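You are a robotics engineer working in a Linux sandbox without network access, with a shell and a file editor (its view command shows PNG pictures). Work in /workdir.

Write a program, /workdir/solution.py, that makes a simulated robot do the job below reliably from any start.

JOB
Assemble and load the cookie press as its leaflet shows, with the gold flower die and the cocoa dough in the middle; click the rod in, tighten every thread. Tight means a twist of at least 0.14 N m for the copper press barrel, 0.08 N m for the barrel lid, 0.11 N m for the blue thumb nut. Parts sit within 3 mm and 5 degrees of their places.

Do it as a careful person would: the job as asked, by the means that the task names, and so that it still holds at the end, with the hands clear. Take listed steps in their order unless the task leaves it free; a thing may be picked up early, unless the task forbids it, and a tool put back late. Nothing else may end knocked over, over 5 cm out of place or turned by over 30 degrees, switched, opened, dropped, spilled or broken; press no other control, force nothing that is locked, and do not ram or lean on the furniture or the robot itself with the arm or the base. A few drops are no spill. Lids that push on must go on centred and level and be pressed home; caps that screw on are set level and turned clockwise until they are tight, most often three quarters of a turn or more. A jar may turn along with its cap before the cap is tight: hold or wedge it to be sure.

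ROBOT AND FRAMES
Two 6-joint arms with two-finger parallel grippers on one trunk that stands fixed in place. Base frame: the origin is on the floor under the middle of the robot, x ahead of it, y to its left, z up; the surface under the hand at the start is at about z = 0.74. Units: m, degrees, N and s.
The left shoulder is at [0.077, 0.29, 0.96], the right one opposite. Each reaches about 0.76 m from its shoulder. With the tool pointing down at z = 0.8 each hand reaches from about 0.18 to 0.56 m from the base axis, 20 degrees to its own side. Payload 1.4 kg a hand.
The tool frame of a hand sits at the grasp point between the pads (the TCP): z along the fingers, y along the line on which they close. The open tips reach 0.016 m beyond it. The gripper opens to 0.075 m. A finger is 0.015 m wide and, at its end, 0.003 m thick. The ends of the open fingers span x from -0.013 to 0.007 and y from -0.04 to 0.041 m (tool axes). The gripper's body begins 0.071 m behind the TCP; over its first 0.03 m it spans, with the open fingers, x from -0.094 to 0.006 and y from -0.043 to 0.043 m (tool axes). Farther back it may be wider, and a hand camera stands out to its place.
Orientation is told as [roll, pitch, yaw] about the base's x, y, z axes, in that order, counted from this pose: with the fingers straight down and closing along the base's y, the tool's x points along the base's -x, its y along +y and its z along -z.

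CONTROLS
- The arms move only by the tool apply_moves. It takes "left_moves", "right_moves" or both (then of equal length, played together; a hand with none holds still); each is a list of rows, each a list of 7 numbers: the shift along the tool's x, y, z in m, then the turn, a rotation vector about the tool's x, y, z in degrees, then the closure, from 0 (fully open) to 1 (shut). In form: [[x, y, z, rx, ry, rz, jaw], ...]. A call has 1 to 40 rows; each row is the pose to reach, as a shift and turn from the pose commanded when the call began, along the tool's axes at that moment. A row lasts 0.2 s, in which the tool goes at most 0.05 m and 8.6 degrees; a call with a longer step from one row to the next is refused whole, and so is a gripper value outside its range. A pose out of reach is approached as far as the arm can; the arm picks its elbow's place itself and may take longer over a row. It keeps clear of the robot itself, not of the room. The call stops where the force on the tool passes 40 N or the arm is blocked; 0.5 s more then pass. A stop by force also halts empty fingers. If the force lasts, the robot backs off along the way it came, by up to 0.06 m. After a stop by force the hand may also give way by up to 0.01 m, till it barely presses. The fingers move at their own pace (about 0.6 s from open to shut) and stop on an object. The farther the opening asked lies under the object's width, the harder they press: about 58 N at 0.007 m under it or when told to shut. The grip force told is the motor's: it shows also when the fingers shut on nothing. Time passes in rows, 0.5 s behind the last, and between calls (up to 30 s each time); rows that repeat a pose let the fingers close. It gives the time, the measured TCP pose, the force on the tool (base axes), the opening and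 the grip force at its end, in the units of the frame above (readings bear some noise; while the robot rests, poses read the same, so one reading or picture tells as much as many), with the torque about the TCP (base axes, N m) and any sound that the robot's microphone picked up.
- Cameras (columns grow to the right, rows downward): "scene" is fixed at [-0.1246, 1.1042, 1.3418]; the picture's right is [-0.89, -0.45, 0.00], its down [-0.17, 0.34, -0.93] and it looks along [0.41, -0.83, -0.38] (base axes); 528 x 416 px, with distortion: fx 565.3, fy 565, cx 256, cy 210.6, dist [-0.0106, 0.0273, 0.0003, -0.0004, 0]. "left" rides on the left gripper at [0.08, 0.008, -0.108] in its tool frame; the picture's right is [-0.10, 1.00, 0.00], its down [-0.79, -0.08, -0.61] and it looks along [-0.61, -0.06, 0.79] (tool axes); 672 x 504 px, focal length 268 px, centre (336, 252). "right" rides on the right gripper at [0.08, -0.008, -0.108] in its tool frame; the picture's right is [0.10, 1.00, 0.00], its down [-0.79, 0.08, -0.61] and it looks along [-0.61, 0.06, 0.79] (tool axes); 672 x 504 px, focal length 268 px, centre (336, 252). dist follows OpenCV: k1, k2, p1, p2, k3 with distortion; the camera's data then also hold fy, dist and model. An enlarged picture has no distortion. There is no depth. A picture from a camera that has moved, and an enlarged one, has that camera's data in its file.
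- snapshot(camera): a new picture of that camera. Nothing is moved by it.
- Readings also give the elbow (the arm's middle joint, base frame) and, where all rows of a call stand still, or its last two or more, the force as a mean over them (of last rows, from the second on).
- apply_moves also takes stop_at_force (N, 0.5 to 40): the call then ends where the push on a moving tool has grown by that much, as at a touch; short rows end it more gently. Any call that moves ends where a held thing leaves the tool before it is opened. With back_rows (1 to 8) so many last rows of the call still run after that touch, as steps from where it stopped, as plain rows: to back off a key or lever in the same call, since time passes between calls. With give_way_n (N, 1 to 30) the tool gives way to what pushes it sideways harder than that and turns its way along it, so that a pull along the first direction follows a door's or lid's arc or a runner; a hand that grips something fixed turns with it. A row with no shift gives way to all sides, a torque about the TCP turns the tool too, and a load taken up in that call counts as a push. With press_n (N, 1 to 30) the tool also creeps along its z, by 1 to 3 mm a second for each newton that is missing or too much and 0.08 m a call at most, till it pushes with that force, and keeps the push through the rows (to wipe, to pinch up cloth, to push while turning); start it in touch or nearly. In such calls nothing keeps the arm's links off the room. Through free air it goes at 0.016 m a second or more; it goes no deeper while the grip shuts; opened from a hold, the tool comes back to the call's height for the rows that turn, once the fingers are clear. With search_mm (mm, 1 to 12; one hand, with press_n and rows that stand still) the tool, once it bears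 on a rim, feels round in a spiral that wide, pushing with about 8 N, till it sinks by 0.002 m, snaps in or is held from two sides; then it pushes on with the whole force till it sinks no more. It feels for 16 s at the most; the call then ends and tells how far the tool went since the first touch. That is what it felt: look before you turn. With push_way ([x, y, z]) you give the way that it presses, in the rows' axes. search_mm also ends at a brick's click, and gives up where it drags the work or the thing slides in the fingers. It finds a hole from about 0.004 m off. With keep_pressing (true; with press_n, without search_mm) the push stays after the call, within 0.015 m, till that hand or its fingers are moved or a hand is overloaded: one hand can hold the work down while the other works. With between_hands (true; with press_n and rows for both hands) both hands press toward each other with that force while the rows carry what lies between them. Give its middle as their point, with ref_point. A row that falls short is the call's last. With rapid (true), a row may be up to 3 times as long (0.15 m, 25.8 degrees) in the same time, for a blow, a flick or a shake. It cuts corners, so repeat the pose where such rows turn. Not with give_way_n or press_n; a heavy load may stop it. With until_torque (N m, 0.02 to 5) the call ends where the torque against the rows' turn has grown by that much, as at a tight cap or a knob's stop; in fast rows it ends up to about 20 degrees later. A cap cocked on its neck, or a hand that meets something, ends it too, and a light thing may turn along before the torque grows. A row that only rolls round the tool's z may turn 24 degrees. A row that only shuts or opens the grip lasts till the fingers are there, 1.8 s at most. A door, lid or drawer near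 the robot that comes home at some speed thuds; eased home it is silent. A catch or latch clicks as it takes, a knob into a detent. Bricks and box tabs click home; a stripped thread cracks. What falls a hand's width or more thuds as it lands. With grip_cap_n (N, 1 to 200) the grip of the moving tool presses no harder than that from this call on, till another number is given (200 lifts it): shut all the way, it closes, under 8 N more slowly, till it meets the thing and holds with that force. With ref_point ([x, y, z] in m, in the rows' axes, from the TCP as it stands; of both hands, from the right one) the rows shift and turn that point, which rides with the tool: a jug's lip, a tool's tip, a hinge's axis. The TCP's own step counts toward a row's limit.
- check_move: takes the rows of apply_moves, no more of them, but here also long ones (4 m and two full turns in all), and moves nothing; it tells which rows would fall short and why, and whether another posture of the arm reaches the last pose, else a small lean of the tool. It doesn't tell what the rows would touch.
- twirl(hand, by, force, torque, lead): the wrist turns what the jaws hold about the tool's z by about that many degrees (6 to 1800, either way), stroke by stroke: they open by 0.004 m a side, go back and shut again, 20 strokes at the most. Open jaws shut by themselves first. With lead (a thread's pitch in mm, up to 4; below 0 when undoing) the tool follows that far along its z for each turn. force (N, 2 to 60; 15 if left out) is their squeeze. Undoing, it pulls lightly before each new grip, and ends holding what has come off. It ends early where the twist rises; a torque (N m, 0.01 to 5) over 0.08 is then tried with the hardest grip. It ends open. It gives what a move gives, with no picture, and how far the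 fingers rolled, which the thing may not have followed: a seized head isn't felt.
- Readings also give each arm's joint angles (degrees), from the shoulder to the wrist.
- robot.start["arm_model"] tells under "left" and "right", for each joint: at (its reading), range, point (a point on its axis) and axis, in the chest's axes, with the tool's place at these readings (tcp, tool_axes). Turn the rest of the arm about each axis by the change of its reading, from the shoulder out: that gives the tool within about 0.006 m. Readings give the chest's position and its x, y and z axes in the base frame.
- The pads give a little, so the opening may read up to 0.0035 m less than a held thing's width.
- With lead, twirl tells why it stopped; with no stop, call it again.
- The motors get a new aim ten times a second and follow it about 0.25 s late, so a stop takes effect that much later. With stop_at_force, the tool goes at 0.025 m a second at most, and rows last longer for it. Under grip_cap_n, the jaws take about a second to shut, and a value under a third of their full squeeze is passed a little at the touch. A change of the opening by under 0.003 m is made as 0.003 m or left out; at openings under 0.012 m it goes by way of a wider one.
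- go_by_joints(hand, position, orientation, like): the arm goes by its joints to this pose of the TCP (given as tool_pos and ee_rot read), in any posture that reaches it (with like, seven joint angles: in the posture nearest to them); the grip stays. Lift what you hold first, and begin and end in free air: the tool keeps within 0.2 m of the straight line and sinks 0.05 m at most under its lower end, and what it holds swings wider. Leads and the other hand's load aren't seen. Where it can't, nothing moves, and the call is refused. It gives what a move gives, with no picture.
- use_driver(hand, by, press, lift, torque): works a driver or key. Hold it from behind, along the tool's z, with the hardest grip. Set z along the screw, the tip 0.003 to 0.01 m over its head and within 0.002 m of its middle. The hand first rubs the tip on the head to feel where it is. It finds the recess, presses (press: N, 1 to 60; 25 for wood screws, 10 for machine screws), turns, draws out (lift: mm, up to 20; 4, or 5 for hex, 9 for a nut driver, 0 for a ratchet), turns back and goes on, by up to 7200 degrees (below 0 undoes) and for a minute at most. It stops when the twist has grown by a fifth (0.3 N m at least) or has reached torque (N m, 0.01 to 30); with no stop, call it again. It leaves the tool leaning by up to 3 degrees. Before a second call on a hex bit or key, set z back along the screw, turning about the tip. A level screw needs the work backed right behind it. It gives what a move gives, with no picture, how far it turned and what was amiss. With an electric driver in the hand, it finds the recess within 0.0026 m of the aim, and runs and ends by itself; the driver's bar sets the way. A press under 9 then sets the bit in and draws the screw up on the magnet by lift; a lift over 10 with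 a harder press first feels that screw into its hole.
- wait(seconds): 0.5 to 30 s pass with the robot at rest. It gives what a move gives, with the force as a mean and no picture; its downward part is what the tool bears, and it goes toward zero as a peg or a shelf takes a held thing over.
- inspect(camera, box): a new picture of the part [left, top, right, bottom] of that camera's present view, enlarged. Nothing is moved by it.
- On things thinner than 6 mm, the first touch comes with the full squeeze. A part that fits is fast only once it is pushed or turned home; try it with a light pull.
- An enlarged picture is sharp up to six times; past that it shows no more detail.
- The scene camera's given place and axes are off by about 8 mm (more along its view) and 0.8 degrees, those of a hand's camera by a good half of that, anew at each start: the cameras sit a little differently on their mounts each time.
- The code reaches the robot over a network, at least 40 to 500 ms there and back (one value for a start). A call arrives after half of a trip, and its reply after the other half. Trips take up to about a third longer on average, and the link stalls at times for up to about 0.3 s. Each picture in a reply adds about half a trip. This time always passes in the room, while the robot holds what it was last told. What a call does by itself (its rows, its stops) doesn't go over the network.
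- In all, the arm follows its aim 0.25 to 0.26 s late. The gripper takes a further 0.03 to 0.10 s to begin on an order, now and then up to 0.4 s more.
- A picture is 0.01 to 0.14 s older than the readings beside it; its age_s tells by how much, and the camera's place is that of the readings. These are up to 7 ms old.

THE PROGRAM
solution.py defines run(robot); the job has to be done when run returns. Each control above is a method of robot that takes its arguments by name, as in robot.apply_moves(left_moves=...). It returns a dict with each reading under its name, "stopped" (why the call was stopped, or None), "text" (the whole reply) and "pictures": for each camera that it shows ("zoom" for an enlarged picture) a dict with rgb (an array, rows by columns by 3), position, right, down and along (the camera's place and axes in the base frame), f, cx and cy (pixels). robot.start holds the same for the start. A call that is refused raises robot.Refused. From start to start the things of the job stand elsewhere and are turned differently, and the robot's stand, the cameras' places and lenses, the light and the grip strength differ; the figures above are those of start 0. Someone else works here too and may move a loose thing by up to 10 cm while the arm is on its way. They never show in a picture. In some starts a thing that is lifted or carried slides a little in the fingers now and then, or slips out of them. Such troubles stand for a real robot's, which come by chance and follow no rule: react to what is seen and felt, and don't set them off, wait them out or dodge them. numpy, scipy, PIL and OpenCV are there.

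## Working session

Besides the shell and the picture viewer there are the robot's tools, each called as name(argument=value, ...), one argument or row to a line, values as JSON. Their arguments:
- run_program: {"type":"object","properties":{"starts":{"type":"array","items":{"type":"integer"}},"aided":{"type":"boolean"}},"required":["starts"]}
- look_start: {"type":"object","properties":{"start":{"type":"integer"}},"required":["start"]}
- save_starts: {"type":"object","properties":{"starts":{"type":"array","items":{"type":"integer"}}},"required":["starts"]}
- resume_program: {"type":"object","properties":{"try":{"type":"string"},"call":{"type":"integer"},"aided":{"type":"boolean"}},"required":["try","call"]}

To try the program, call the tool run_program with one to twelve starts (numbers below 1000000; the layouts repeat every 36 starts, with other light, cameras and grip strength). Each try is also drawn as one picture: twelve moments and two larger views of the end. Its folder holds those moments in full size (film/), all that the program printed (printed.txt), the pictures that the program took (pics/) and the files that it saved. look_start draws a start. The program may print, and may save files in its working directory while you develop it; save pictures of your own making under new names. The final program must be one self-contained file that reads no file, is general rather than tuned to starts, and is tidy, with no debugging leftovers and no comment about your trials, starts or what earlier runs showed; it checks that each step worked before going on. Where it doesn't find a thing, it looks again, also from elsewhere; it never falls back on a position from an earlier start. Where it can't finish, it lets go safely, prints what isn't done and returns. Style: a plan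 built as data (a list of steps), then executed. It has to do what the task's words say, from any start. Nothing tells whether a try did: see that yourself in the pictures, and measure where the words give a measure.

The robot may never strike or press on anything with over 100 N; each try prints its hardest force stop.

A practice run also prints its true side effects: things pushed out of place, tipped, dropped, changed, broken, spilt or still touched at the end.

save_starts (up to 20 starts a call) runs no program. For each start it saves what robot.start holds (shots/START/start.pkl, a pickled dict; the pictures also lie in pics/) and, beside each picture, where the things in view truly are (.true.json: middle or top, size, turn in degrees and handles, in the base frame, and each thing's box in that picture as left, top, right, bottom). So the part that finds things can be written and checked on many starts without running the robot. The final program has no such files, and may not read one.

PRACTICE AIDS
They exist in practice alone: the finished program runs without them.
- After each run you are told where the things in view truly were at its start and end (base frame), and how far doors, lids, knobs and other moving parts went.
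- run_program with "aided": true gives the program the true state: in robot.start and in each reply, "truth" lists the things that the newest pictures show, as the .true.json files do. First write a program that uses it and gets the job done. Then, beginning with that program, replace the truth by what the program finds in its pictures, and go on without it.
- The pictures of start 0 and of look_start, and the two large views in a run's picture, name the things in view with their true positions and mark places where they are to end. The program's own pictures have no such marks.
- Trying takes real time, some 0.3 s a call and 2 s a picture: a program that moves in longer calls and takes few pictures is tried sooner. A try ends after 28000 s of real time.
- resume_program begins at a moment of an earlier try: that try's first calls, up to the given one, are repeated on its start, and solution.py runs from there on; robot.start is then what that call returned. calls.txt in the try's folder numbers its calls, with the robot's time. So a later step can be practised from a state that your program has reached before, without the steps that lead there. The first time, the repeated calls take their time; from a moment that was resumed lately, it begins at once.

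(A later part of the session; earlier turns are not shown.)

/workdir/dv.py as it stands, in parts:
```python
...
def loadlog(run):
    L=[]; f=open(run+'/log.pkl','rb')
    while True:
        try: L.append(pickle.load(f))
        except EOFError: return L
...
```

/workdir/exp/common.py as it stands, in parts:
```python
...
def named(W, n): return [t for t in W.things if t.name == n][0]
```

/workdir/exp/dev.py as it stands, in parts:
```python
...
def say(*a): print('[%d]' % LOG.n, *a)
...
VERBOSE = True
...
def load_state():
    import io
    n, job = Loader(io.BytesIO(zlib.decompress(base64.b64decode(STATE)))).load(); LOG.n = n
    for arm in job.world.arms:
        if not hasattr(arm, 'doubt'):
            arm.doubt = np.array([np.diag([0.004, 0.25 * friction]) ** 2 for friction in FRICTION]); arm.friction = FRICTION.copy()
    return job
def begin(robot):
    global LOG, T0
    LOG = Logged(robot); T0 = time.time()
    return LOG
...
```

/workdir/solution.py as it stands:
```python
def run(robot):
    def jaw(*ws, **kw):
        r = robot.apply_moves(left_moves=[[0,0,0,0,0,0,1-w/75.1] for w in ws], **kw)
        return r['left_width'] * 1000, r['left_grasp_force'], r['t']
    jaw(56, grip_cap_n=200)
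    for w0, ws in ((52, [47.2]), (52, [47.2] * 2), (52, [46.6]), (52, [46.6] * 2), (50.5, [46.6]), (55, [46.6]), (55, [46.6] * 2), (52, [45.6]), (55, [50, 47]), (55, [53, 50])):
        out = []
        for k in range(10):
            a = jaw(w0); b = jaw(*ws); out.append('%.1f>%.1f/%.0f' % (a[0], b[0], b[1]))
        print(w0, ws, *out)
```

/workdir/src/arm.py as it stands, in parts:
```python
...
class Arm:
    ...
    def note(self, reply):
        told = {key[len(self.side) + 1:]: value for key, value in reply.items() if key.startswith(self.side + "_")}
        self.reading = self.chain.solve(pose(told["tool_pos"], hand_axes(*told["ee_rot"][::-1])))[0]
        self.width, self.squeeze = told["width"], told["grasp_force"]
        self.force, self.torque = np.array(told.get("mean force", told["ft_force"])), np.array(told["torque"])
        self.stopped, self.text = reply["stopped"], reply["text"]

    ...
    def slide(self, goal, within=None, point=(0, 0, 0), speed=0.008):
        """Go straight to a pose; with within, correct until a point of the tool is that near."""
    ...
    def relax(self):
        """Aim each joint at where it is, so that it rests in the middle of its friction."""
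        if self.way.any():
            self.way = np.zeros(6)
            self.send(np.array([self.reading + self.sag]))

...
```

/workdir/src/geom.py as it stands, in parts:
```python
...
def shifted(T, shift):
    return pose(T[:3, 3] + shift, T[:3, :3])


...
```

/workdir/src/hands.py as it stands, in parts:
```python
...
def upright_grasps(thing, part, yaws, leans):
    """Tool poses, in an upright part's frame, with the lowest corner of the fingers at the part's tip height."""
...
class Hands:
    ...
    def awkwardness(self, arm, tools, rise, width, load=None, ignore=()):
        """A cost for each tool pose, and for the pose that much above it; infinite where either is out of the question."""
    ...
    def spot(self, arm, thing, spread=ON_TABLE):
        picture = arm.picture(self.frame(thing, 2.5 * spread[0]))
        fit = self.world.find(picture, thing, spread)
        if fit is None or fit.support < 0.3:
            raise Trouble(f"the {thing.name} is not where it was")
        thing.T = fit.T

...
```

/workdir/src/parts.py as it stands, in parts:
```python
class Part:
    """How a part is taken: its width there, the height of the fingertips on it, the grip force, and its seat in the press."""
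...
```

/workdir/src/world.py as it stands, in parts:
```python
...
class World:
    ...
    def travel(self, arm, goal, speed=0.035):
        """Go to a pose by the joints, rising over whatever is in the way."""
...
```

```bash
cd /workdir && cat exp/dev.py exp/common.py exp/m1.py exp/m4.py exp/m6.py exp/m7.py exp/m9.py exp/m10.py mk.py t11.py
```

```text
import pickle, time, base64, zlib, os
np.set_printoptions(precision=2, suppress=True, linewidth=200)
class Logged:
    def __init__(self, robot):
        self._r = robot; self.Refused = robot.Refused; self.start = robot.start
        self._f = open('log.pkl', 'wb'); self.n = 0; self.truth = robot.start.get('truth')
        self._put('start', {}, robot.start)
    def _put(self, name, kw, r):
        r = dict(r); r['pictures'] = {k: {a: b for a, b in v.items() if a != 'rgb'} for k, v in (r.get('pictures') or {}).items()}
        pickle.dump((self.n, name, kw, r), self._f); self._f.flush()
    def note(self, tag, data):
        pickle.dump((self.n, 'note', tag, data), self._f); self._f.flush()
    def __getattr__(self, name):
        f = getattr(self._r, name)
        def call(**kw):
            r = f(**kw); self.n += 1; self._put(name, kw, r); self.truth = r.get('truth', self.truth); return r
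        return call
def say(*a): print('[%d]' % LOG.n, *a)
NAMES = {'cookie press foot': 'foot', 'flower die': 'die', 'star die': 'other die', 'ribbon die': 'other die', 'honey dough round': 'honey',
         'cocoa dough round': 'cocoa', 'press piston': 'piston', 'press handle': 'handle', 'copper press barrel': 'barrel', 'piston rod': 'rod',
         'barrel lid': 'lid', 'blue thumb nut': 'nut', 'dough plate': 'plate', 'rod holder': 'rod holder', 'die holder': 'die holder'}
def true_things(truth):
    out = []; had = set()
    for t in truth:
        n = NAMES.get(t['name']); key = (t['name'], tuple(t['centre']))
        if not n or key in had: continue
        had.add(key)
        th = Thing(n, PARTS[n].shapes if n in PARTS else STANDS[n]); c = np.array(t['centre']); R = rot(UP * math.radians(t['yaw']))
        if n == 'barrel':
            R = R @ rot(UP * math.pi) @ rot([0, math.radians(88.5), 0]); th.T = pose([c[0], c[1], 0.7652] - 0.056 * R[:, 2], R)
        else:
            z = {'die': .76, 'other die': .76, 'honey': .7437, 'cocoa': .7437, 'rod': .748}.get(n, .74)
            th.T = pose([c[0], c[1], z], R)
        out.append(th)
    return out
def tell_truth(*names):
    LOG.snapshot(camera='scene')
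    for t in LOG.truth or []:
        if NAMES.get(t['name']) in names: say('   true', NAMES[t['name']], t['centre'], 'yaw', t['yaw'], 'tilt', t.get('tilt'), t.get('foot_top_z'))
def draw(pic, solids, covers=(), img=None, col=(255, 0, 255)):
    img = pic.rgb.copy() if img is None else img
    o, P, t, g = visible_edges(pic, solids, covers, spacing=6)
    if len(o):
        for x, y in edge_pixels(pic, [T for _, T in solids], o, P, t)[0]: cv2.circle(img, (int(x * 16), int(y * 16)), 14, col, -1, cv2.LINE_AA, 4)
    return img
_find = World.find
def find(self, picture, thing, spread, *a, **kw):
    guess = kw.get('guess'); guess = self.pose_of(thing) if guess is None else guess
    fit = _find(self, picture, thing, spread, *a, **kw)
    if not hasattr(picture, 'n'): picture.n = LOG.n
    LOG.note('find', dict(n=picture.n, name=thing.name, C=picture.T, guess=guess, T=fit and fit.T, support=fit and fit.support, tool=picture.arm.tool, side=picture.arm.side, width=picture.arm.width, spread=spread))
    if fit and picture.zoom > 1.05:
        picture.drawn = draw(picture, thing.solids(inv(picture.T) @ fit.T), self.covers(picture, thing), getattr(picture, 'drawn', None), (0, 255, 0) if thing.grip is not None else (255, 0, 255))
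        cv2.imwrite('fit_%03d.jpg' % picture.n, picture.drawn[..., ::-1])
        if VERBOSE: say('  find', thing.name, 'sup %.2f seen %.0f' % (fit.support, fit.seen * 1000), 'shift', (thing.middle(fit.T) - thing.middle(guess)) * 1000, 'turn', np.degrees(rotvec(fit.T[:3, :3] @ guess[:3, :3].T)))
    return fit
World.find = find
VERBOSE = True
class Saver(pickle.Pickler):
    def persistent_id(self, o):
        if isinstance(o, Logged): return ('robot',)
        if isinstance(o, (Turned, Block, Part)):
            for k, v in globals().items():
                if v is o: return ('global', k)
            for k, v in PARTS.items():
                if v is o: return ('part', k)
        if isinstance(o, Picture): return ('none',)
        if isinstance(o, type) and globals().get(o.__name__) is o and o.__module__ == World.__module__: return ('global', o.__name__)
class Loader(pickle.Unpickler):
    def persistent_load(self, p):
        return LOG if p[0] == 'robot' else None if p[0] == 'none' else PARTS[p[1]] if p[0] == 'part' else globals()[p[1]]
def save_state(job, tag):
    with open('state_%s.pkl' % tag, 'wb') as f: Saver(f, 2).dump((LOG.n, job))
    say('== state', tag, 'real %.0f s' % (time.time() - T0))
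def load_state():
    import io
    n, job = Loader(io.BytesIO(zlib.decompress(base64.b64decode(STATE)))).load(); LOG.n = n
    for arm in job.world.arms:
        if not hasattr(arm, 'doubt'):
            arm.doubt = np.array([np.diag([0.004, 0.25 * friction]) ** 2 for friction in FRICTION]); arm.friction = FRICTION.copy()
    return job
def begin(robot):
    global LOG, T0
    LOG = Logged(robot); T0 = time.time()
    return LOG
_send = Arm.send
def send(self, aims, **options):
    before = self.reading, self.aim, self.adrift
    _send(self, aims, **options)
    LOG.note('send', dict(side=self.side, q0=before[0], aim0=before[1], adrift=before[2], aims=aims, q1=self.reading, options=options, force=self.force, torque=self.torque, held=self.held and self.held.name))
Arm.send = send
def plan(H, arm, thing, grasps, rise, places, rise2, ignore=()):
    part = PARTS[thing.name]
    c1 = H.awkwardness(arm, thing.T @ grasps, rise, part.opening, ignore=(thing,) + tuple(ignore))
    best = None
    for k in np.argsort(c1)[:12]:
        if not np.isfinite(c1[k]): break
        c2 = H.awkwardness(arm, places @ grasps[k], rise2, part.opening, ignore=(thing,) + tuple(ignore))
        if best is None or c1[k] + c2.min() < best[0]: best = c1[k] + c2.min(), grasps[k], places[c2.argmin()]
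    say('plan', thing.name, '%.2f' % best[0], rpy((thing.T @ best[1])[:3, :3]), rpy((best[2] @ best[1])[:3, :3]))
    return best[1:]
def named(W, n): return [t for t in W.things if t.name == n][0]
def plan(H, arm, thing, grasps, rise, places, rise2, ignore=()):
    part = PARTS[thing.name]
    c1 = H.awkwardness(arm, thing.T @ grasps, rise, part.opening, ignore=(thing,) + tuple(ignore))
    best = None
    for k in np.argsort(c1)[:12]:
        if not np.isfinite(c1[k]): break
        c2 = H.awkwardness(arm, places @ grasps[k], rise2, part.opening, ignore=(thing,) + tuple(ignore))
        if best is None or c1[k] + c2.min() < best[0]: best = c1[k] + c2.min(), grasps[k], places[c2.argmin()]
    say('plan', thing.name, '%.2f' % best[0], rpy((thing.T @ best[1])[:3, :3]), rpy((best[2] @ best[1])[:3, :3]))
    return best[1:]
def named(W, n): return [t for t in W.things if t.name == n][0]
def run(robot):
    robot = begin(robot); W = World(robot); H = Hands(W)
    W.things = true_things(robot.truth); true = [t.T.copy() for t in W.things]
    b = named(W, 'barrel')
    W.left.offsets = np.radians([0, -1, 1.7, -1.75, -1.05, -1.1]); W.right.offsets = np.radians([.35, .7, -.7, .75, 1.7, -1.5])
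    sightings = []
    for arm in W.arms: say(arm.find_mount(arm.adopt(robot.start['pictures'][arm.side])))
    for arm in W.arms[::-1]:
        W.park(W.other(arm))
        for q in survey_postures(arm):
            W.travel(arm, arm.chain.forward(q)); p = arm.picture(); n = 0
            for t in W.things:
                if t.name in ('barrel', 'rod', 'plate', 'die holder', 'rod holder'): continue
                f = W.find(p, t, [.006, .006, .003, .01, .01, .01])
                if f and f.support > 0.5 and f.seen > 0.08: sightings.append((p, t, apply(inv(p.T), t.middle(f.T)))); n += 1
            say(arm.side, n, np.degrees(arm.q - q), np.degrees(arm.friction), np.degrees(arm.sag))
    t = time.time(); say('cal', W.calibrate(sightings), time.time() - t)
    for arm in W.arms: say(np.degrees(arm.offsets))
    for t, T in zip(W.things, true): say(t.name, (t.T[:3, 3] - T[:3, 3]) * 1000)
    save_state(H, 'survey')
    arm = W.left; foot = named(W, 'foot')
    G, D = plan(H, arm, foot, upright_grasps(foot, PARTS['foot'], range(0, 360, 10), (0, 10, 20)), 0.03, spun(pose([0.35, 0.19, 0.74]), range(0, 360, 10)), 0.03)
    H.take(arm, foot, G, 0.03); say('width', arm.width, arm.squeeze)
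    H.feel(arm, arm.picture(H.frame(foot, 0.005)))
    arm.slide(shifted(arm.tool, 0.03 * UP))
    H.feel(arm, arm.picture(H.frame(foot, 0.005)))
    W.travel(arm, shifted(D, 0.03 * UP) @ inv(foot.grip))
    arm.slide(shifted(D, 0.004 * UP) @ inv(foot.grip), within=0.001)
    for k in range(4):
        arm.slide(shifted(D, (0.002 - 0.002 * k) * UP) @ inv(foot.grip)); say('down', (W.pose_of(foot)[2, 3] - 0.74) * 1000, arm.force, np.degrees(arm.aim - arm.reading))
    H.let_go(arm, 0.03); H.spot(arm, foot); tell_truth('foot'); say(foot.T[:3, 3] * 1000)
    save_state(H, 'foot')
def plan(H, arm, thing, grasps, rise, places, rise2, ignore=()):
    part = PARTS[thing.name]
    c1 = H.awkwardness(arm, thing.T @ grasps, rise, part.opening, ignore=(thing,) + tuple(ignore))
    best = None
    for k in np.argsort(c1)[:12]:
        if not np.isfinite(c1[k]): break
        c2 = H.awkwardness(arm, places @ grasps[k], rise2, part.opening, ignore=(thing,) + tuple(ignore))
        if best is None or c1[k] + c2.min() < best[0]: best = c1[k] + c2.min(), grasps[k], places[c2.argmin()]
    say('plan', thing.name, '%.2f' % best[0], rpy((thing.T @ best[1])[:3, :3]), rpy((best[2] @ best[1])[:3, :3]))
    return best[1:]
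def named(W, n): return [t for t in W.things if t.name == n][0]
def run(robot):
    robot = begin(robot); H = load_state(); W = H.world; arm = W.left
    foot = named(W, 'foot'); b = named(W, 'barrel'); Y = range(0, 360, 10)
    b.T = pose([0.529, 0.193, 0.7645], rot(UP * math.radians(89)) @ rot([0, math.radians(88.5), 0])) @ pose([0, 0, -0.056])
    G, D = plan(H, arm, b, lying_grasps(range(10, 71, 5)), 0.05, spun(shifted(foot.T, 0.028 * UP), Y), 0.03, ignore=(foot,)); say(G[:3, 3])
    H.take(arm, b, G, 0.05); say('width', arm.width, arm.squeeze)
    arm.slide(shifted(arm.tool, 0.06 * UP))
    side = (D @ inv(b.grip))[:3, 1]
    W.travel(arm, shifted(D, 0.025 * UP + 0.075 * side) @ inv(b.grip))
    p = arm.picture(); H.feel(arm, p); H.spot(arm, foot)
    D = pose([*foot.T[:2, 3], 0.74], D[:3, :3])
    arm.slide(shifted(D, 0.045 * UP) @ inv(b.grip))
    H.feel(arm, arm.picture(H.frame(b, 0.005)))
    arm.slide(shifted(D, 0.036 * UP) @ inv(b.grip), within=0.001, point=b.grip[:3, 3])
    arm.picture(H.frame(b, 0.005)); tell_truth('foot', 'barrel'); say(W.pose_of(b)[:3, 3] * 1000, foot.T[:3, 3] * 1000)
    save_state(H, 'over')
    for k in range(4):
        arm.follow(arm.line(shifted(D, (0.031 - 0.004 * k) * UP) @ inv(b.grip)), 0.003, learn=False)
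        say(W.pose_of(b)[:3, 3] * 1000, arm.force, arm.stopped)
    tell_truth('foot', 'barrel')
    H.let_go(arm, 0.09, 0.02); tell_truth('foot', 'barrel')
    b.T = pose(apply(foot.T, [0, 0, 0.029]))
    H.spot(arm, b, np.array([.004, .004, .004, .03, .03, .01]))
    save_state(H, 'in')
def plan(H, arm, thing, grasps, rise, places, rise2, ignore=()):
    part = PARTS[thing.name]
    c1 = H.awkwardness(arm, thing.T @ grasps, rise, part.opening, ignore=(thing,) + tuple(ignore))
    best = None
    for k in np.argsort(c1)[:12]:
        if not np.isfinite(c1[k]): break
        c2 = H.awkwardness(arm, places @ grasps[k], rise2, part.opening, ignore=(thing,) + tuple(ignore))
        if best is None or c1[k] + c2.min() < best[0]: best = c1[k] + c2.min(), grasps[k], places[c2.argmin()]
    say('plan', thing.name, '%.2f' % best[0], rpy((thing.T @ best[1])[:3, :3]), rpy((best[2] @ best[1])[:3, :3]))
    return best[1:]
def named(W, n): return [t for t in W.things if t.name == n][0]
def extra(r): return [l for l in r['text'].split('\n') if not l.startswith(('left_', 'right_', 'chest', 't:', 'left joints', 'right joints', 'truth'))]
def arc(arm, centre, degrees, start=None, drop=0):
    start = arm.tool if start is None else start
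    return arm.chain.solve(np.array([shifted(turned(start, -UP * math.radians(a), centre), -UP * drop * a / 360) for a in np.linspace(0, degrees, 60)[1:]]))[0]
def run(robot):
    robot = begin(robot); H = load_state(); W = H.world; arm = W.left
    foot = named(W, 'foot'); b = named(W, 'barrel'); PARTS['barrel'].tip = 0.1035
    W.pose_of(b); arm.held = b.grip = None
    for k in range(5):
        arm.set_jaw(0.066)
        G = upright_grasps(b, PARTS['barrel'], [75], (0,))[0]; goal = pose(b.T[:3, 3]) @ G
        arm.slide(shifted(arm.tool, 0.012 * UP)); arm.regain_aim()
        W.travel(arm, shifted(goal, 0.014 * UP))
        H.spot(arm, b, np.array([.004, .004, .002, .01, .01, .01])); b.T = pose(b.T[:3, 3])
        arm.slide(b.T @ G, within=0.001, point=(0, 0, 0.012)); arm.set_jaw(0, 40); say('width', arm.width, arm.force, arm.torque)
        H.spot(arm, b, np.array([.002, .002, .002, .01, .01, .01])); c = apply(b.T, [0, 0, 0.105]); grip = inv(arm.tool) @ b.T
        arm.send(np.array([arm.aim] * 5), press_n=12); say('pressed', arm.tool[:3, 3] * 1000, arm.force, arm.torque, extra({'text': arm.text}))
        arm.follow(arc(arm, c, 190), 0.02, steady=True, press_n=12, until_torque=0.3)
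        b.T = arm.tool @ grip
        say('stroke', b.T[:3, 3] * 1000, rpy(arm.tool[:3, :3]), arm.force, arm.torque, extra({'text': arm.text}))
        tell_truth('foot', 'barrel'); b.T = pose(b.T[:3, 3])
        if arm.stopped: break
    save_state(H, 'tight')
def plan(H, arm, thing, grasps, rise, places, rise2, ignore=()):
    part = PARTS[thing.name]
    c1 = H.awkwardness(arm, thing.T @ grasps, rise, part.opening, ignore=(thing,) + tuple(ignore))
    best = None
    for k in np.argsort(c1)[:12]:
        if not np.isfinite(c1[k]): break
        c2 = H.awkwardness(arm, places @ grasps[k], rise2, part.opening, ignore=(thing,) + tuple(ignore))
        if best is None or c1[k] + c2.min() < best[0]: best = c1[k] + c2.min(), grasps[k], places[c2.argmin()]
    say('plan', thing.name, '%.2f' % best[0], rpy((thing.T @ best[1])[:3, :3]), rpy((best[2] @ best[1])[:3, :3]))
    return best[1:]
def named(W, n): return [t for t in W.things if t.name == n][0]
def extra(r): return [l for l in r['text'].split('\n') if not l.startswith(('left_', 'right_', 'chest', 't:', 'left joints', 'right joints', 'truth'))]
def insert(H, press, thing, arm, leans, seat, depth):
    W = H.world; part = PARTS[thing.name]; Y = range(0, 360, 15)
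    W.park(W.other(arm))
    G, D = plan(H, arm, thing, upright_grasps(thing, part, Y, leans), 0.035, spun(shifted(press.T, 0.14 * UP), Y), 0.01, ignore=())
    H.take(arm, thing, G, 0.035); say('width', arm.width, arm.squeeze)
    arm.slide(shifted(arm.tool, 0.04 * UP)); H.feel(arm, arm.picture(H.frame(thing, 0.005)))
    W.travel(arm, shifted(D, 0.012 * UP) @ inv(thing.grip))
    H.centre(arm, press, 0.142, 0.001)
    D = W.pose_of(thing); say(D[:3, 3] * 1000, press.T[:3, 3] * 1000)
    arm.follow(arm.line(pose(apply(press.T, [0, 0, 0.136 - depth]), D[:3, :3]) @ inv(thing.grip)), 0.003, learn=False)
    say('in', W.pose_of(thing)[:3, 3] * 1000, arm.force); arm.picture(H.frame(thing, 0.01))
    arm.set_jaw(part.width + 0.012); say(extra({'text': arm.text})); arm.held = thing.grip = None
    arm.slide(shifted(arm.tool, 0.03 * UP)); say(extra({'text': arm.text}))
    W.things.remove(thing); press.body += [(s, pose([0, 0, seat])) for s in part.shapes]
    tell_truth(thing.name); H.spot(arm, press)
def run(robot):
    robot = begin(robot); H = load_state(); W = H.world; arm = W.left
    press = named(W, 'foot'); b = named(W, 'barrel')
    arm.set_jaw(0.066); arm.slide(shifted(arm.tool, 0.03 * UP)); arm.regain_aim()
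    W.things.remove(b); press.body.append((BARREL, pose([0, 0, 0.0238]))); press.T = pose([0.351, 0.188, 0.74])
    H.spot(arm, press)
    h = [t for t in W.things if t.name == 'honey']
    for thing, arm, seat in ((h[0], W.left, 0.019), (named(W, 'cocoa'), W.left, 0.049), (h[1], W.right, 0.079)):
        insert(H, press, thing, arm, (0, 10, 20, 30, 40), seat, 0.012)
    save_state(H, 'dough')
    insert(H, press, named(W, 'piston'), W.left, (0, 10), 0.109, 0.022)
    save_state(H, 'piston')
def plan(H, arm, thing, grasps, rise, places, rise2, ignore=()):
    part = PARTS[thing.name]
    c1 = H.awkwardness(arm, thing.T @ grasps, rise, part.opening, ignore=(thing,) + tuple(ignore))
    best = None
    for k in np.argsort(c1)[:12]:
        if not np.isfinite(c1[k]): break
        c2 = H.awkwardness(arm, places @ grasps[k], rise2, part.opening, ignore=(thing,) + tuple(ignore))
        if best is None or c1[k] + c2.min() < best[0]: best = c1[k] + c2.min(), grasps[k], places[c2.argmin()]
    say('plan', thing.name, '%.2f' % best[0], rpy((thing.T @ best[1])[:3, :3]), rpy((best[2] @ best[1])[:3, :3]))
    return best[1:]
def named(W, n): return [t for t in W.things if t.name == n][0]
def run(robot):
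    robot = begin(robot); H = load_state(); W = H.world; arm = W.left; global VERBOSE
    press = named(W, 'foot'); b = named(W, 'barrel'); arm.friction = FRICTION.copy()
    arm.set_jaw(0.066, 200); arm.slide(shifted(arm.tool, 0.03 * UP)); arm.regain_aim()
    W.things.remove(b); press.body.append((BARREL, pose([0, 0, 0.0238]))); press.T = pose([0.351, 0.188, 0.74])
    H.spot(arm, press)
    h = [t for t in W.things if t.name == 'honey']; part = PARTS['honey']
    save_state(H, 'free')
    for thing in h + [named(W, 'cocoa')]:
        G, D = plan(H, arm, thing, upright_grasps(thing, part, range(0, 360, 15), (0, 10, 20)), 0.035, spun(shifted(press.T, 0.14 * UP), range(0, 360, 15)), 0.01, ignore=())
        arm.jaw = 1 - 52 / 75.1
        W.travel(arm, shifted(thing.T @ G, 0.035 * UP)); H.spot(arm, thing)
        out = []
        for k in range(10):
            n = LOG.n; arm.slide(thing.T @ G, within=0.001, point=(0, 0, 0.012)); n = LOG.n - n
            arm.set_jaw(0.043); p0 = arm.tool[:3, 3]; w = arm.width
            arm.set_jaw(0.0382); crash = 'crash' in arm.text
            say(n, 'miss', (p0 - (thing.T @ G)[:3, 3]) * 1000, 'drift', (arm.tool[:3, 3] - p0) * 1000, '%.1f>%.1f/%.1f' % (w * 1000, arm.width * 1000, arm.squeeze), crash or '')
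            arm.set_jaw(0.05); arm.slide(shifted(thing.T @ G, (0.035 if crash or k == 9 else 0.015) * UP))
            if crash: break
def plan(H, arm, thing, grasps, rise, places, rise2, ignore=()):
    part = PARTS[thing.name]
    c1 = H.awkwardness(arm, thing.T @ grasps, rise, part.opening, ignore=(thing,) + tuple(ignore))
    best = None
    for k in np.argsort(c1)[:12]:
        if not np.isfinite(c1[k]): break
        c2 = H.awkwardness(arm, places @ grasps[k], rise2, part.opening, ignore=(thing,) + tuple(ignore))
        if best is None or c1[k] + c2.min() < best[0]: best = c1[k] + c2.min(), grasps[k], places[c2.argmin()]
    say('plan', thing.name, '%.2f' % best[0], rpy((thing.T @ best[1])[:3, :3]), rpy((best[2] @ best[1])[:3, :3]))
    return best[1:]
def named(W, n): return [t for t in W.things if t.name == n][0]
def run(robot):
    robot = begin(robot); H = load_state(); W = H.world; arm = W.left; global VERBOSE; VERBOSE = False
    press = named(W, 'foot')
    h = [t for t in W.things if t.name == 'honey']; part = PARTS['honey']
    def jaws(*ws):
        rows = [[0, 0, 0, 0, 0, 0, 1 - w / 75.1] for w in ws]; arm.jaw = rows[-1][-1]
        p0 = arm.tool[:3, 3]; arm.note(robot.apply_moves(left_moves=rows))
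        out.append('%.1f/%.1f%s' % (arm.width * 1000, arm.squeeze, '~%.1f' % (np.linalg.norm(arm.tool[:3, 3] - p0) * 1000) if np.linalg.norm(arm.tool[:3, 3] - p0) > 0.0005 else ''))
        if 'crash' in arm.text: out.append('CRASH'); raise Trouble()
        return arm.width * 1000
    for thing in h + [named(W, 'cocoa')]:
        G, D = plan(H, arm, thing, upright_grasps(thing, part, range(0, 360, 15), (0, 10, 20)), 0.035, spun(shifted(press.T, 0.14 * UP), range(0, 360, 15)), 0.01, ignore=())
        arm.jaw = 1 - 52 / 75.1
        W.travel(arm, shifted(thing.T @ G, 0.035 * UP)); H.spot(arm, thing)
        arm.slide(thing.T @ G, within=0.001, point=(0, 0, 0.012)); arm.relax()
        try:
            out = []; w = jaws(46); w = jaws(w - 3); w = jaws(w - 3); w = jaws(w + 6, w + 2, w - 1); w = jaws(w + 6, w + 2, w - 1); say('centre', *out)
            for up in (3, 6):
                out = []
                for k in range(12): w = jaws(w + up, w - 1)
                say('step', up + 1, *out)
            out = []
            for k in range(6):
                jaws(46); arm.slide(shifted(arm.tool, arm.tool[:3, 1] * 0.0015 * (-1) ** k), within=0.0008); arm.relax(); jaws(w - 0.5)
            say('offset', *out)
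        except Trouble: say('died', *out)
        arm.set_jaw(0.05); arm.slide(shifted(thing.T @ G, 0.035 * UP))
import sys,base64,zlib
# mk.py exp/file.py [state.pkl]
src=''.join(open(f'/workdir/src/{m}.py').read() for m in open('/workdir/src/ORDER').read().split())
if len(sys.argv)>1:
    src+=open('/workdir/exp/dev.py').read()
    src+='STATE = %r\n'%(base64.b64encode(zlib.compress(open(sys.argv[2],'rb').read())) if len(sys.argv)>2 else None)
    src+=open(sys.argv[1]).read()
compile(src,'solution.py','exec')
open('/workdir/solution.py','w').write(src)
from dv import *
L=loadlog(sys.argv[1])
for n,name,kw,r in L:
    if name in('note','start') or n<int(sys.argv[2]) or n>int(sys.argv[3]): continue
    s=sys.argv[4] if len(sys.argv)>4 else 'left'
    if s+'_width' in r: print(n,name,{k:v for k,v in kw.items() if 'moves' not in k},len(kw.get(s+'_moves',[])),np.array(r[s+'_tool_pos'])*1000,r[s+'_ee_rot'],r[s+'_width'],r[s+'_grasp_force'],r[s+'_ft_force'],r[s+'_torque'],r['stopped'],[l for l in r['text'].split('\n') if ':' not in l[:25] or 'sound' in l])
```

```bash
cd /workdir && cat t14.py; cat runs/030_start0/printed.txt | head -50; echo; cat runs/031_start0/printed.txt | head -40; echo; cat runs/029_start0/printed.txt | tail -30
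```

```text
from dv import *
data,T,q0=pickle.load(open('runs/028_start0/pulse.pkl','rb'))
m=np.array([d[0] for d in data]); lead=np.degrees([d[2] for d in data]); dq=np.degrees([d[3]-d[1] for d in data])
img=np.full((3*260,6*260,3),255,np.uint8)
for mode in range(3):
    for j in range(6):
        k=m==mode; s=1.6 if j in(1,2) else 0.8
        ox,oy=j*260+130,mode*260+130
        cv2.line(img,(ox-125,oy),(ox+125,oy),(200,200,200)); cv2.line(img,(ox,oy-125),(ox,oy+125),(200,200,200))
        for a,b in zip(lead[k,j],dq[k,j]): cv2.circle(img,(int(ox+a/s*125),int(oy-b/s*125)),2,(200,0,0),-1)
        cv2.putText(img,'m%d j%d +-%.1f'%(mode,j+1,s),(ox-125,oy-110),0,0.5,(0,0,0))
    k=m==mode; z=lead[k]==0
    print(mode,'idle sd',np.array([np.sqrt(np.mean(dq[k][z[:,j],j]**2)) for j in range(6)]),'idle mean',np.array([np.mean(dq[k][z[:,j],j]) for j in range(6)]))
Image.fromarray(img).save('v/a.png')
[198] plan honey 4.02 [  0. -10. -47.] [  0.36  -9.45 -15.06]
[210] died 46.2/0.0~1.0 43.3/0.0~4.1 40.3/0.1~1.5 39.2/0.0 35.5/0.1 CRASH
[212] plan honey 3.88 [  0. -10. -62.] [  0.2   -9.38 -15.03]
[222] died 45.9/0.2~1.1 42.5/0.0~0.7 39.6/0.1~1.2 38.9/0.1~1.5 35.5/0.0 CRASH
[224] plan cocoa 3.66 [  0.   0. -47.] [  0.36   0.55 -15.  ]
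[237] died 46.2/0.1 43.3/0.1 40.3/0.3 39.2/0.0~1.1 35.5/0.0~0.6 CRASH

52 [47.2] 51.4>47.7/19 51.8>48.1/6 52.2>48.1/6 52.2>48.1/6 52.2>48.1/6 52.2>48.1/6 52.2>48.1/5 52.2>48.1/6 52.2>48.1/6 52.2>48.1/6
52 [47.2, 47.2] 52.2>48.1/6 52.2>48.1/6 52.2>48.1/6 52.2>48.1/6 52.2>48.1/6 52.2>48.1/6 52.2>48.1/6 52.2>48.1/6 52.2>48.1/6 52.2>48.1/6
52 [46.6] 52.2>47.7/12 51.8>47.7/12 51.8>47.7/13 51.8>47.7/22 51.8>48.1/8 52.2>47.7/12 51.8>48.1/7 52.2>47.7/12 51.8>48.1/7 52.2>47.7/12
52 [46.6, 46.6] 51.8>48.1/7 52.2>47.7/12 51.8>48.1/7 52.2>47.7/12 51.8>47.7/12 51.8>47.7/12 51.8>48.1/7 52.2>47.7/12 51.8>48.1/7 52.2>47.7/12
50.5 [46.6] 50.7>48.1/7 51.1>47.7/12 50.7>47.7/12 50.7>48.1/7 51.1>47.7/13 50.7>47.7/12 50.7>48.1/7 51.1>47.7/12 50.7>47.7/12 50.7>47.7/12
55 [46.6] 54.8>47.7/12 54.8>47.7/12 54.8>48.1/7 55.1>47.7/12 54.8>48.1/7 55.1>47.7/22 54.8>48.1/8 55.1>47.7/12 54.8>48.1/8 55.1>47.7/12
55 [46.6, 46.6] 54.8>48.1/7 55.1>47.7/12 54.8>48.1/7 55.1>47.7/12 54.8>47.4/6 54.4>47.7/6 54.8>47.7/6 54.8>47.7/5 54.8>47.7/6 54.8>47.7/5
52 [45.6] 51.4>47.4/10 51.4>47.4/11 51.4>47.4/11 51.4>47.4/11 51.4>47.4/12 51.4>47.4/12 51.4>47.4/11 51.4>47.4/12 51.4>47.4/12 51.4>47.4/12
55 [50, 47] 54.4>47.7/7 54.8>47.7/6 54.8>47.7/6 54.8>47.7/6 54.8>47.7/6 54.8>47.7/6 54.8>47.7/6 54.8>47.7/6 54.8>47.7/6 54.8>47.7/6
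55 [53, 50] 54.8>49.6/0 54.8>49.6/0 54.8>49.6/0 54.8>49.6/0 54.8>49.6/0 54.8>49.6/0 54.8>49.6/0 54.8>49.6/0 54.8>49.6/0 54.8>49.6/0

[198]   find foot sup 0.84 seen 912 shift [-0.06 -1.    1.69] turn [-0.13  0.64 -0.  ]
[198] == state free real 3 s
[198] plan honey 4.02 [  0. -10. -47.] [  0.36  -9.45 -15.06]
[200]   find honey sup 0.43 seen 259 shift [-2.44 -0.28  2.42] turn [-0.06  0.11 -0.  ]
[204] 1 miss [ 2.59 -0.89  0.35] drift [ 0.3  -0.4   0.31] 43.3>38.9/0.1 True
[206] plan honey 3.88 [  0. -10. -62.] [  0.2   -9.38 -15.03]
[208]   find honey sup 0.44 seen 258 shift [-1.53 -0.45  3.5 ] turn [-0.01  0.01  0.  ]
[216] 5 miss [ 0.49 -0.86 -1.4 ] drift [ 0.1  0.  -0. ] 42.5>38.1/2.4 
[225] 4 miss [-1.84  1.5   1.09] drift [0.1 0.  0.3] 43.3>38.5/1.0 
[232] 2 miss [ 0.23 -0.52 -1.09] drift [-0.69  0.8   0.2 ] 43.3>38.5/0.1 
[241] 4 miss [ 1.17  0.35 -0.67] drift [0. 0. 0.] 43.3>38.5/0.3 
[248] 2 miss [ 1.16  0.27 -0.37] drift [0. 0. 0.] 43.3>38.5/0.1 
[261] 8 miss [ 2.47 -2.43  3.74] drift [-0.09  0.09 -1.4 ] 43.3>38.5/0.1 
[267] 1 miss [-0.02  1.43  1.73] drift [0. 0. 0.] 43.3>38.5/0.1 
[280] 8 miss [ 2.95 -4.06  5.61] drift [-0.38  0.48 -2.11] 43.3>38.5/0.1 
[287] 2 miss [ 1.91 -1.5   1.72] drift [0.   0.   0.01] 43.3>38.5/0.1 
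[295] 3 miss [-0.89 -0.49  0.92] drift [-0.1   0.09  0.2 ] 43.3>38.5/0.2 
[297] plan cocoa 3.66 [  0.   0. -47.] [  0.36   0.55 -15.  ]
[299]   find cocoa sup 0.45 seen 259 shift [ 0.77 -0.09  2.34] turn [-0.27  0.17  0.  ]
[309] 7 miss [ 0.78 -1.14  0.89] drift [ 0.1  0.1 -0. ] 43.3>38.9/0.1 True
```

```bash
cd /workdir && cat exp/common.py > exp/m11.py && cat >> exp/m11.py <<'EOF'
def run(robot):
    robot = begin(robot); H = load_state(); W = H.world; arm = W.left; global VERBOSE; VERBOSE = False
    thing = named(W, 'piston'); part = Part([PISTON], 41, 3, 5, 0, 0)
    G = upright_grasps(thing, part, range(0, 360, 15), (0,))
    c = H.awkwardness(arm, thing.T @ G, 0.035, 0.055, ignore=(thing,)); G = G[c.argmin()]
    arm.jaw = 1 - 55 / 75.1
    W.travel(arm, shifted(thing.T @ G, 0.035 * UP)); H.spot(arm, thing)
    arm.slide(thing.T @ G, within=0.001, point=(0, 0, 0.012)); arm.relax()
    clock = [0]; flip = [1]
    def jaws(ws, move=0, **kw):
        flip[0] *= -1 if move else 1
        rows = [[0, 0, move * flip[0], 0, 0, 0, 1 - w / 75.1] for w in ws]
        r = robot.apply_moves(left_moves=rows, **kw); arm.note(r); dt = r['t'] - clock[0]; clock[0] = r['t']
        return '%.1f/%.0f(%.1f)' % (arm.width * 1000, arm.squeeze, dt)
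    jaws([0, 0], grip_cap_n=10); say(jaws([47], grip_cap_n=200))
    for name, n, move in (('one', 1, 0), ('moving', 1, 0.0006)):
        for ask in (41.0, 40.5, 40.0, 39.5):
            out = []
            for k in range(8):
                jaws([47]); w = arm.width; out.append('%.1f>' % (w * 1000) + jaws([ask] * n, move))
            print(name, ask, *out)
EOF
python3 mk.py exp/m11.py runs/029_start0/state_free.pkl
```

```text
(no output)
```

resume_program(
  try="029_start0",
  call=198,
  aided=true,
)

```text
start 0: the program ran to its end; ended at 562 s after 135 calls; force stops 0; side effects: cp piston is still touched; picture: runs/032_start0/film.png
truly, at the start (base frame, m): cookie press foot middle [0.433, 0.132, 0.756], turned 97.0 degrees; flower die middle [0.393, 0.33, 0.763], turned -88.0 degrees; honey dough round middle [0.402, -0.089, 0.759], turned -92.0 degrees; cocoa dough round middle [0.342, -0.051, 0.759], turned -92.0 degrees; honey dough round middle [0.34, -0.122, 0.759], turned -92.0 degrees; press piston middle [0.25, 0.153, 0.753], turned 9.0 degrees; press handle middle [0.322, 0.085, 0.746], turned 58.0 degrees; copper press barrel middle [0.524, 0.199, 0.765], turned -90.0 degrees; piston rod middle [0.506, -0.034, 0.795], turned -83.0 degrees; barrel lid middle [0.543, 0.08, 0.751], turned -148.0 degrees; blue thumb nut middle [0.255, 0.093, 0.748], turned -69.0 degrees; dough plate middle [0.362, -0.088, 0.746], turned -92.0 degrees; star die middle [0.313, 0.327, 0.763], turned -88.0 degrees; rod holder middle [0.506, -0.034, 0.756], turned -83.0 degrees; die holder middle [0.393, 0.33, 0.75], turned -88.0 degrees; ribbon die middle [0.473, 0.334, 0.763], turned -88.0 degrees
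truly, at the end (base frame, m): cookie press foot middle [0.347, 0.194, 0.756], turned 37.0 degrees; honey dough round middle [0.402, -0.089, 0.759], turned -92.0 degrees; cocoa dough round middle [0.342, -0.051, 0.759], turned -92.0 degrees; honey dough round middle [0.34, -0.122, 0.759], turned -92.0 degrees; press piston middle [0.25, 0.153, 0.753], turned 9.0 degrees; press handle middle [0.322, 0.085, 0.746], turned 58.0 degrees; copper press barrel middle [0.347, 0.194, 0.82], turned -165.0 degrees; piston rod middle [0.506, -0.034, 0.795], turned -83.0 degrees; barrel lid middle [0.543, 0.08, 0.751], turned -148.0 degrees; blue thumb nut middle [0.255, 0.093, 0.748], turned -69.0 degrees; star die middle [0.313, 0.327, 0.763], turned -88.0 degrees; die holder middle [0.393, 0.33, 0.75], turned -88.0 degrees; dough plate middle [0.362, -0.088, 0.746], turned -92.0 degrees; ribbon die middle [0.473, 0.334, 0.763], turned -88.0 degrees; rod holder middle [0.506, -0.034, 0.756], turned -83.0 degrees; sugar bee middle [0.495, 0.51, 0.764], turned 0.0 degrees
[205] 46.6/0(0.8)
one 41.0 46.6>40.7/0(1.0) 46.6>40.7/0(1.0) 46.6>40.7/0(1.1) 46.6>40.7/0(1.1) 46.6>40.7/0(1.1) 46.6>40.7/0(1.1) 46.6>40.7/0(0.9) 46.6>40.7/0(1.1)
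one 40.5 46.6>40.7/0(1.0) 46.6>40.7/0(0.8) 46.6>40.7/0(1.0) 46.6>40.7/0(1.0) 46.6>40.7/0(1.0) 46.6>40.7/0(1.1) 46.6>40.7/0(0.9) 46.6>40.7/0(1.3)
one 40.0 46.6>40.3/4(0.8) 47.4>40.3/1(5.6) 47.4>39.6/13(1.2) 46.6>40.3/3(1.0) 47.4>40.3/2(5.6) 47.4>39.6/12(1.3) 46.6>40.3/3(1.1) 47.4>40.3/2(5.7)
one 39.5 47.4>40.0/4(1.1) 47.0>40.0/5(1.1) 47.0>40.0/5(0.9) 47.0>40.0/6(0.9) 47.0>39.6/58(0.8) 46.6>39.6/58(1.0) 46.6>39.6/58(1.0) 46.6>39.6/58(1.2)
moving 41.0 46.6>40.7/1(1.0) 46.6>40.7/0(1.1) 46.6>40.7/0(1.1) 46.6>40.7/0(1.1) 46.6>40.7/0(0.9) 46.6>40.7/0(0.8) 46.6>40.7/0(1.0) 46.6>40.7/0(1.0)
moving 40.5 46.6>40.7/0(1.0) 46.6>40.7/0(1.2) 46.6>40.7/0(1.0) 46.6>40.7/0(0.9) 46.6>40.7/0(1.1) 46.6>40.7/0(0.9) 46.6>40.7/0(1.3) 46.6>40.7/0(0.9)
moving 40.0 46.6>40.3/3(0.8) 47.4>40.3/2(5.6) 47.4>39.6/12(1.0) 46.6>40.3/3(1.0) 47.4>40.3/2(5.7) 47.4>39.6/12(1.3) 46.6>40.3/3(0.9) 47.4>40.3/1(5.7)
moving 39.5 47.4>40.0/4(0.9) 47.0>40.0/5(1.3) 47.0>40.0/5(0.8) 47.0>39.6/58(1.2) 46.6>39.6/58(1.0) 46.6>39.6/58(1.0) 46.6>39.6/58(1.3) 46.6>39.6/58(0.9)
```

```bash
cd /workdir && cat > t15.py <<'EOF'
from dv import *
L=loadlog(sys.argv[1]); t0=0
for n,name,kw,r in L:
    if name in('note','start') or 'left_width' not in r: continue
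    dt=r['t']-t0; t0=r['t']
    if n<int(sys.argv[2]) or n>int(sys.argv[3]): continue
    print(n,[round((1-x[6])*75.1,1) for x in kw.get('left_moves',[])],{k:v for k,v in kw.items() if 'moves' not in k},'%.1f %.1f dt %.2f'%(r['left_width']*1000,r['left_grasp_force'],dt),[l for l in r['text'].split('\n') if not l.startswith(('left','right','chest','t:','truth'))])
EOF
python3 t15.py 032_start0 36 72; python3 - <<'EOF'
from dv import *
L=loadlog('032_start0')
for n,name,kw,r in L:
    if name=='apply_moves' and n==243: print(r['text']); print(r.keys())
print([ (n,name) for n,name,kw,r in L][:12])
EOF
```

```text
Traceback (most recent call last):
  File "/workdir/t15.py", line 2, in <module>
    L=loadlog(sys.argv[1]); t0=0
  File "/workdir/dv.py", line 12, in loadlog
    L=[]; f=open(run+'/log.pkl','rb')
            ~~~~^^^^^^^^^^^^^^^^^^^^^
FileNotFoundError: [Errno 2] No such file or directory: '032_start0/log.pkl'
Traceback (most recent call last):
  File "<stdin>", line 2, in <module>
  File "/workdir/dv.py", line 12, in loadlog
    L=[]; f=open(run+'/log.pkl','rb')
            ~~~~^^^^^^^^^^^^^^^^^^^^^
FileNotFoundError: [Errno 2] No such file or directory: '032_start0/log.pkl'
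```

```bash
cd /workdir && python3 t15.py runs/032_start0 236 272; python3 - <<'EOF'
from dv import *
L=loadlog('runs/032_start0')
for n,name,kw,r in L:
    if name=='apply_moves' and n==241: print(r['text'][:1200]); print(r.keys())
EOF
```

```text
236 [47.0] {} 46.6 0.0 dt 1.00 []
237 [40.5] {} 40.7 0.1 dt 1.30 []
238 [47.0] {} 46.6 0.1 dt 1.10 []
239 [40.0] {} 40.3 3.7 dt 0.80 []
240 [47.0] {} 47.4 0.2 dt 1.10 []
241 [40.0] {} 40.3 1.3 dt 5.60 []
242 [47.0] {} 47.4 0.0 dt 0.90 []
243 [40.0] {} 39.6 12.6 dt 1.20 []
244 [47.0] {} 46.6 0.1 dt 1.10 []
245 [40.0] {} 40.3 2.8 dt 1.00 []
246 [47.0] {} 47.4 0.0 dt 0.90 []
247 [40.0] {} 40.3 1.5 dt 5.60 []
248 [47.0] {} 47.4 0.1 dt 1.10 []
249 [40.0] {} 39.6 11.8 dt 1.30 []
250 [47.0] {} 46.6 0.1 dt 0.80 []
251 [40.0] {} 40.3 2.7 dt 1.10 []
252 [47.0] {} 47.4 0.0 dt 1.00 []
253 [40.0] {} 40.3 1.5 dt 5.70 []
254 [47.0] {} 47.4 0.1 dt 1.00 []
255 [39.5] {} 40.0 3.6 dt 1.10 []
256 [47.0] {} 47.0 0.0 dt 1.00 []
257 [39.5] {} 40.0 4.8 dt 1.10 []
258 [47.0] {} 47.0 0.1 dt 1.00 []
259 [39.5] {} 40.0 5.4 dt 0.90 []
260 [47.0] {} 47.0 0.1 dt 1.00 []
261 [39.5] {} 40.0 5.5 dt 0.90 []
262 [47.0] {} 47.0 0.1 dt 1.10 []
263 [39.5] {} 39.6 58.1 dt 0.80 []
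264 [47.0] {} 46.6 0.0 dt 1.10 []
265 [39.5] {} 39.6 58.4 dt 1.00 []
266 [47.0] {} 46.6 0.1 dt 1.10 []
267 [39.5] {} 39.6 58.0 dt 1.00 []
268 [47.0] {} 46.6 0.0 dt 1.40 []
269 [39.5] {} 39.6 58.5 dt 1.20 []
270 [47.0] {} 46.6 0.1 dt 1.10 []
271 [41.0] {} 40.7 0.6 dt 1.00 []
272 [47.0] {} 46.6 0.2 dt 0.90 []
t: 443.4
left_tool_pos: [0.2511, 0.1537, 0.758]
left_ee_rot: [1.2, 1.2, -48.5]
left_ft_force: [0.5, -0.5, 0.0]
left_mean force: [0.51, -0.68, -0.03]
left_torque: [0.03, 0.02, 0.0]
left_width: 0.0403
left_grasp_force: 1.3
left_joint angles: [39.9, 25.8, 0.0, 130.5, 24.7, 91.4, -8.6]
left_elbow: [0.1629, 0.213, 1.1982]
right_tool_pos: [0.286, -0.4013, 0.9804]
right_ee_rot: [1.9, -0.9, -26.7]
right_ft_force: [-1.1, -0.6, 0.3]
right_mean force: [0.26, -0.09, 0.15]
right_torque: [0.02, 0.02, 0.0]
right_width: 0.0751
right_grasp_force: 0.0
right_joint angles: [-25.6, 3.3, 0.0, 100.9, 74.8, 88.1, 1.1]
right_elbow: [0.0919, -0.315, 1.224]
left joints allow a turn about the tool's z of: [70.0, -130.0]
chest position: [-0.0, -0.0002, 0.9601]
chest axes: [[1.0, 0.0, 0.0], [0.0, 1.0, 0.0], [0.0, 0.0, 1.0]]
dict_keys(['stopped', 'text', 't', 'left_tool_pos', 'left_ee_rot', 'left_ft_force', 'left_mean force', 'left_torque', 'left_width', 'left_grasp_force', 'left_joint angles', 'left_elbow', 'right_tool_pos', 'right_ee_rot', 'right_ft_force', 'right_mean force', 'right_torque', 'right_width', 'right_grasp_force', 'right_joint angles', 'right_elbow', "left joints allow a turn about the tool's z of", 'chest position', 'chest axes', 'truth', 'pictures'])
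```

```bash
cd /workdir && cat > t16.py <<'EOF'
from dv import *
import glob
for run in sorted(glob.glob('runs/02[1-7]*')):
    L=loadlog(run); t0=0; w0=None; print(run)
    for n,name,kw,r in L:
        if name=='note' or 'left_width' not in r: continue
        dt=r['t']-t0; t0=r['t']; w=r['left_width']*1000
        asks=[round((1-x[6])*75.1,1) for x in kw.get('left_moves',[])]
        if w0 and asks and min(asks)<41.5 and abs(w0-asks[-1])>1: print('  ',n,'%.1f'%w0,asks[:3],kw.get('grip_cap_n',''),'-> %.1f/%.1f dt %.1f'%(w,r['left_grasp_force'],dt),'d_ask %.1f'%(w0+round(asks[-1]-w0)-asks[-1]),'CRASH' if 'crash' in r['text'] else '')
        w0=w
        if 'crash' in r['text']: break
EOF
python3 t16.py | head -90
```

```text
runs/021_start0
   206 54.4 [0.0, 0.0] 3.5 -> 0.0/44.5 dt 4.2 d_ask 0.4 CRASHTraceback (most recent call last):
  File "/workdir/t16.py", line 4, in <module>
    L=loadlog(run); t0=0; w0=None; print(run)
  File "/workdir/dv.py", line 12, in loadlog
    L=[]; f=open(run+'/log.pkl','rb')
            ~~~~^^^^^^^^^^^^^^^^^^^^^
FileNotFoundError: [Errno 2] No such file or directory: 'runs/022_start0/log.pkl'
```

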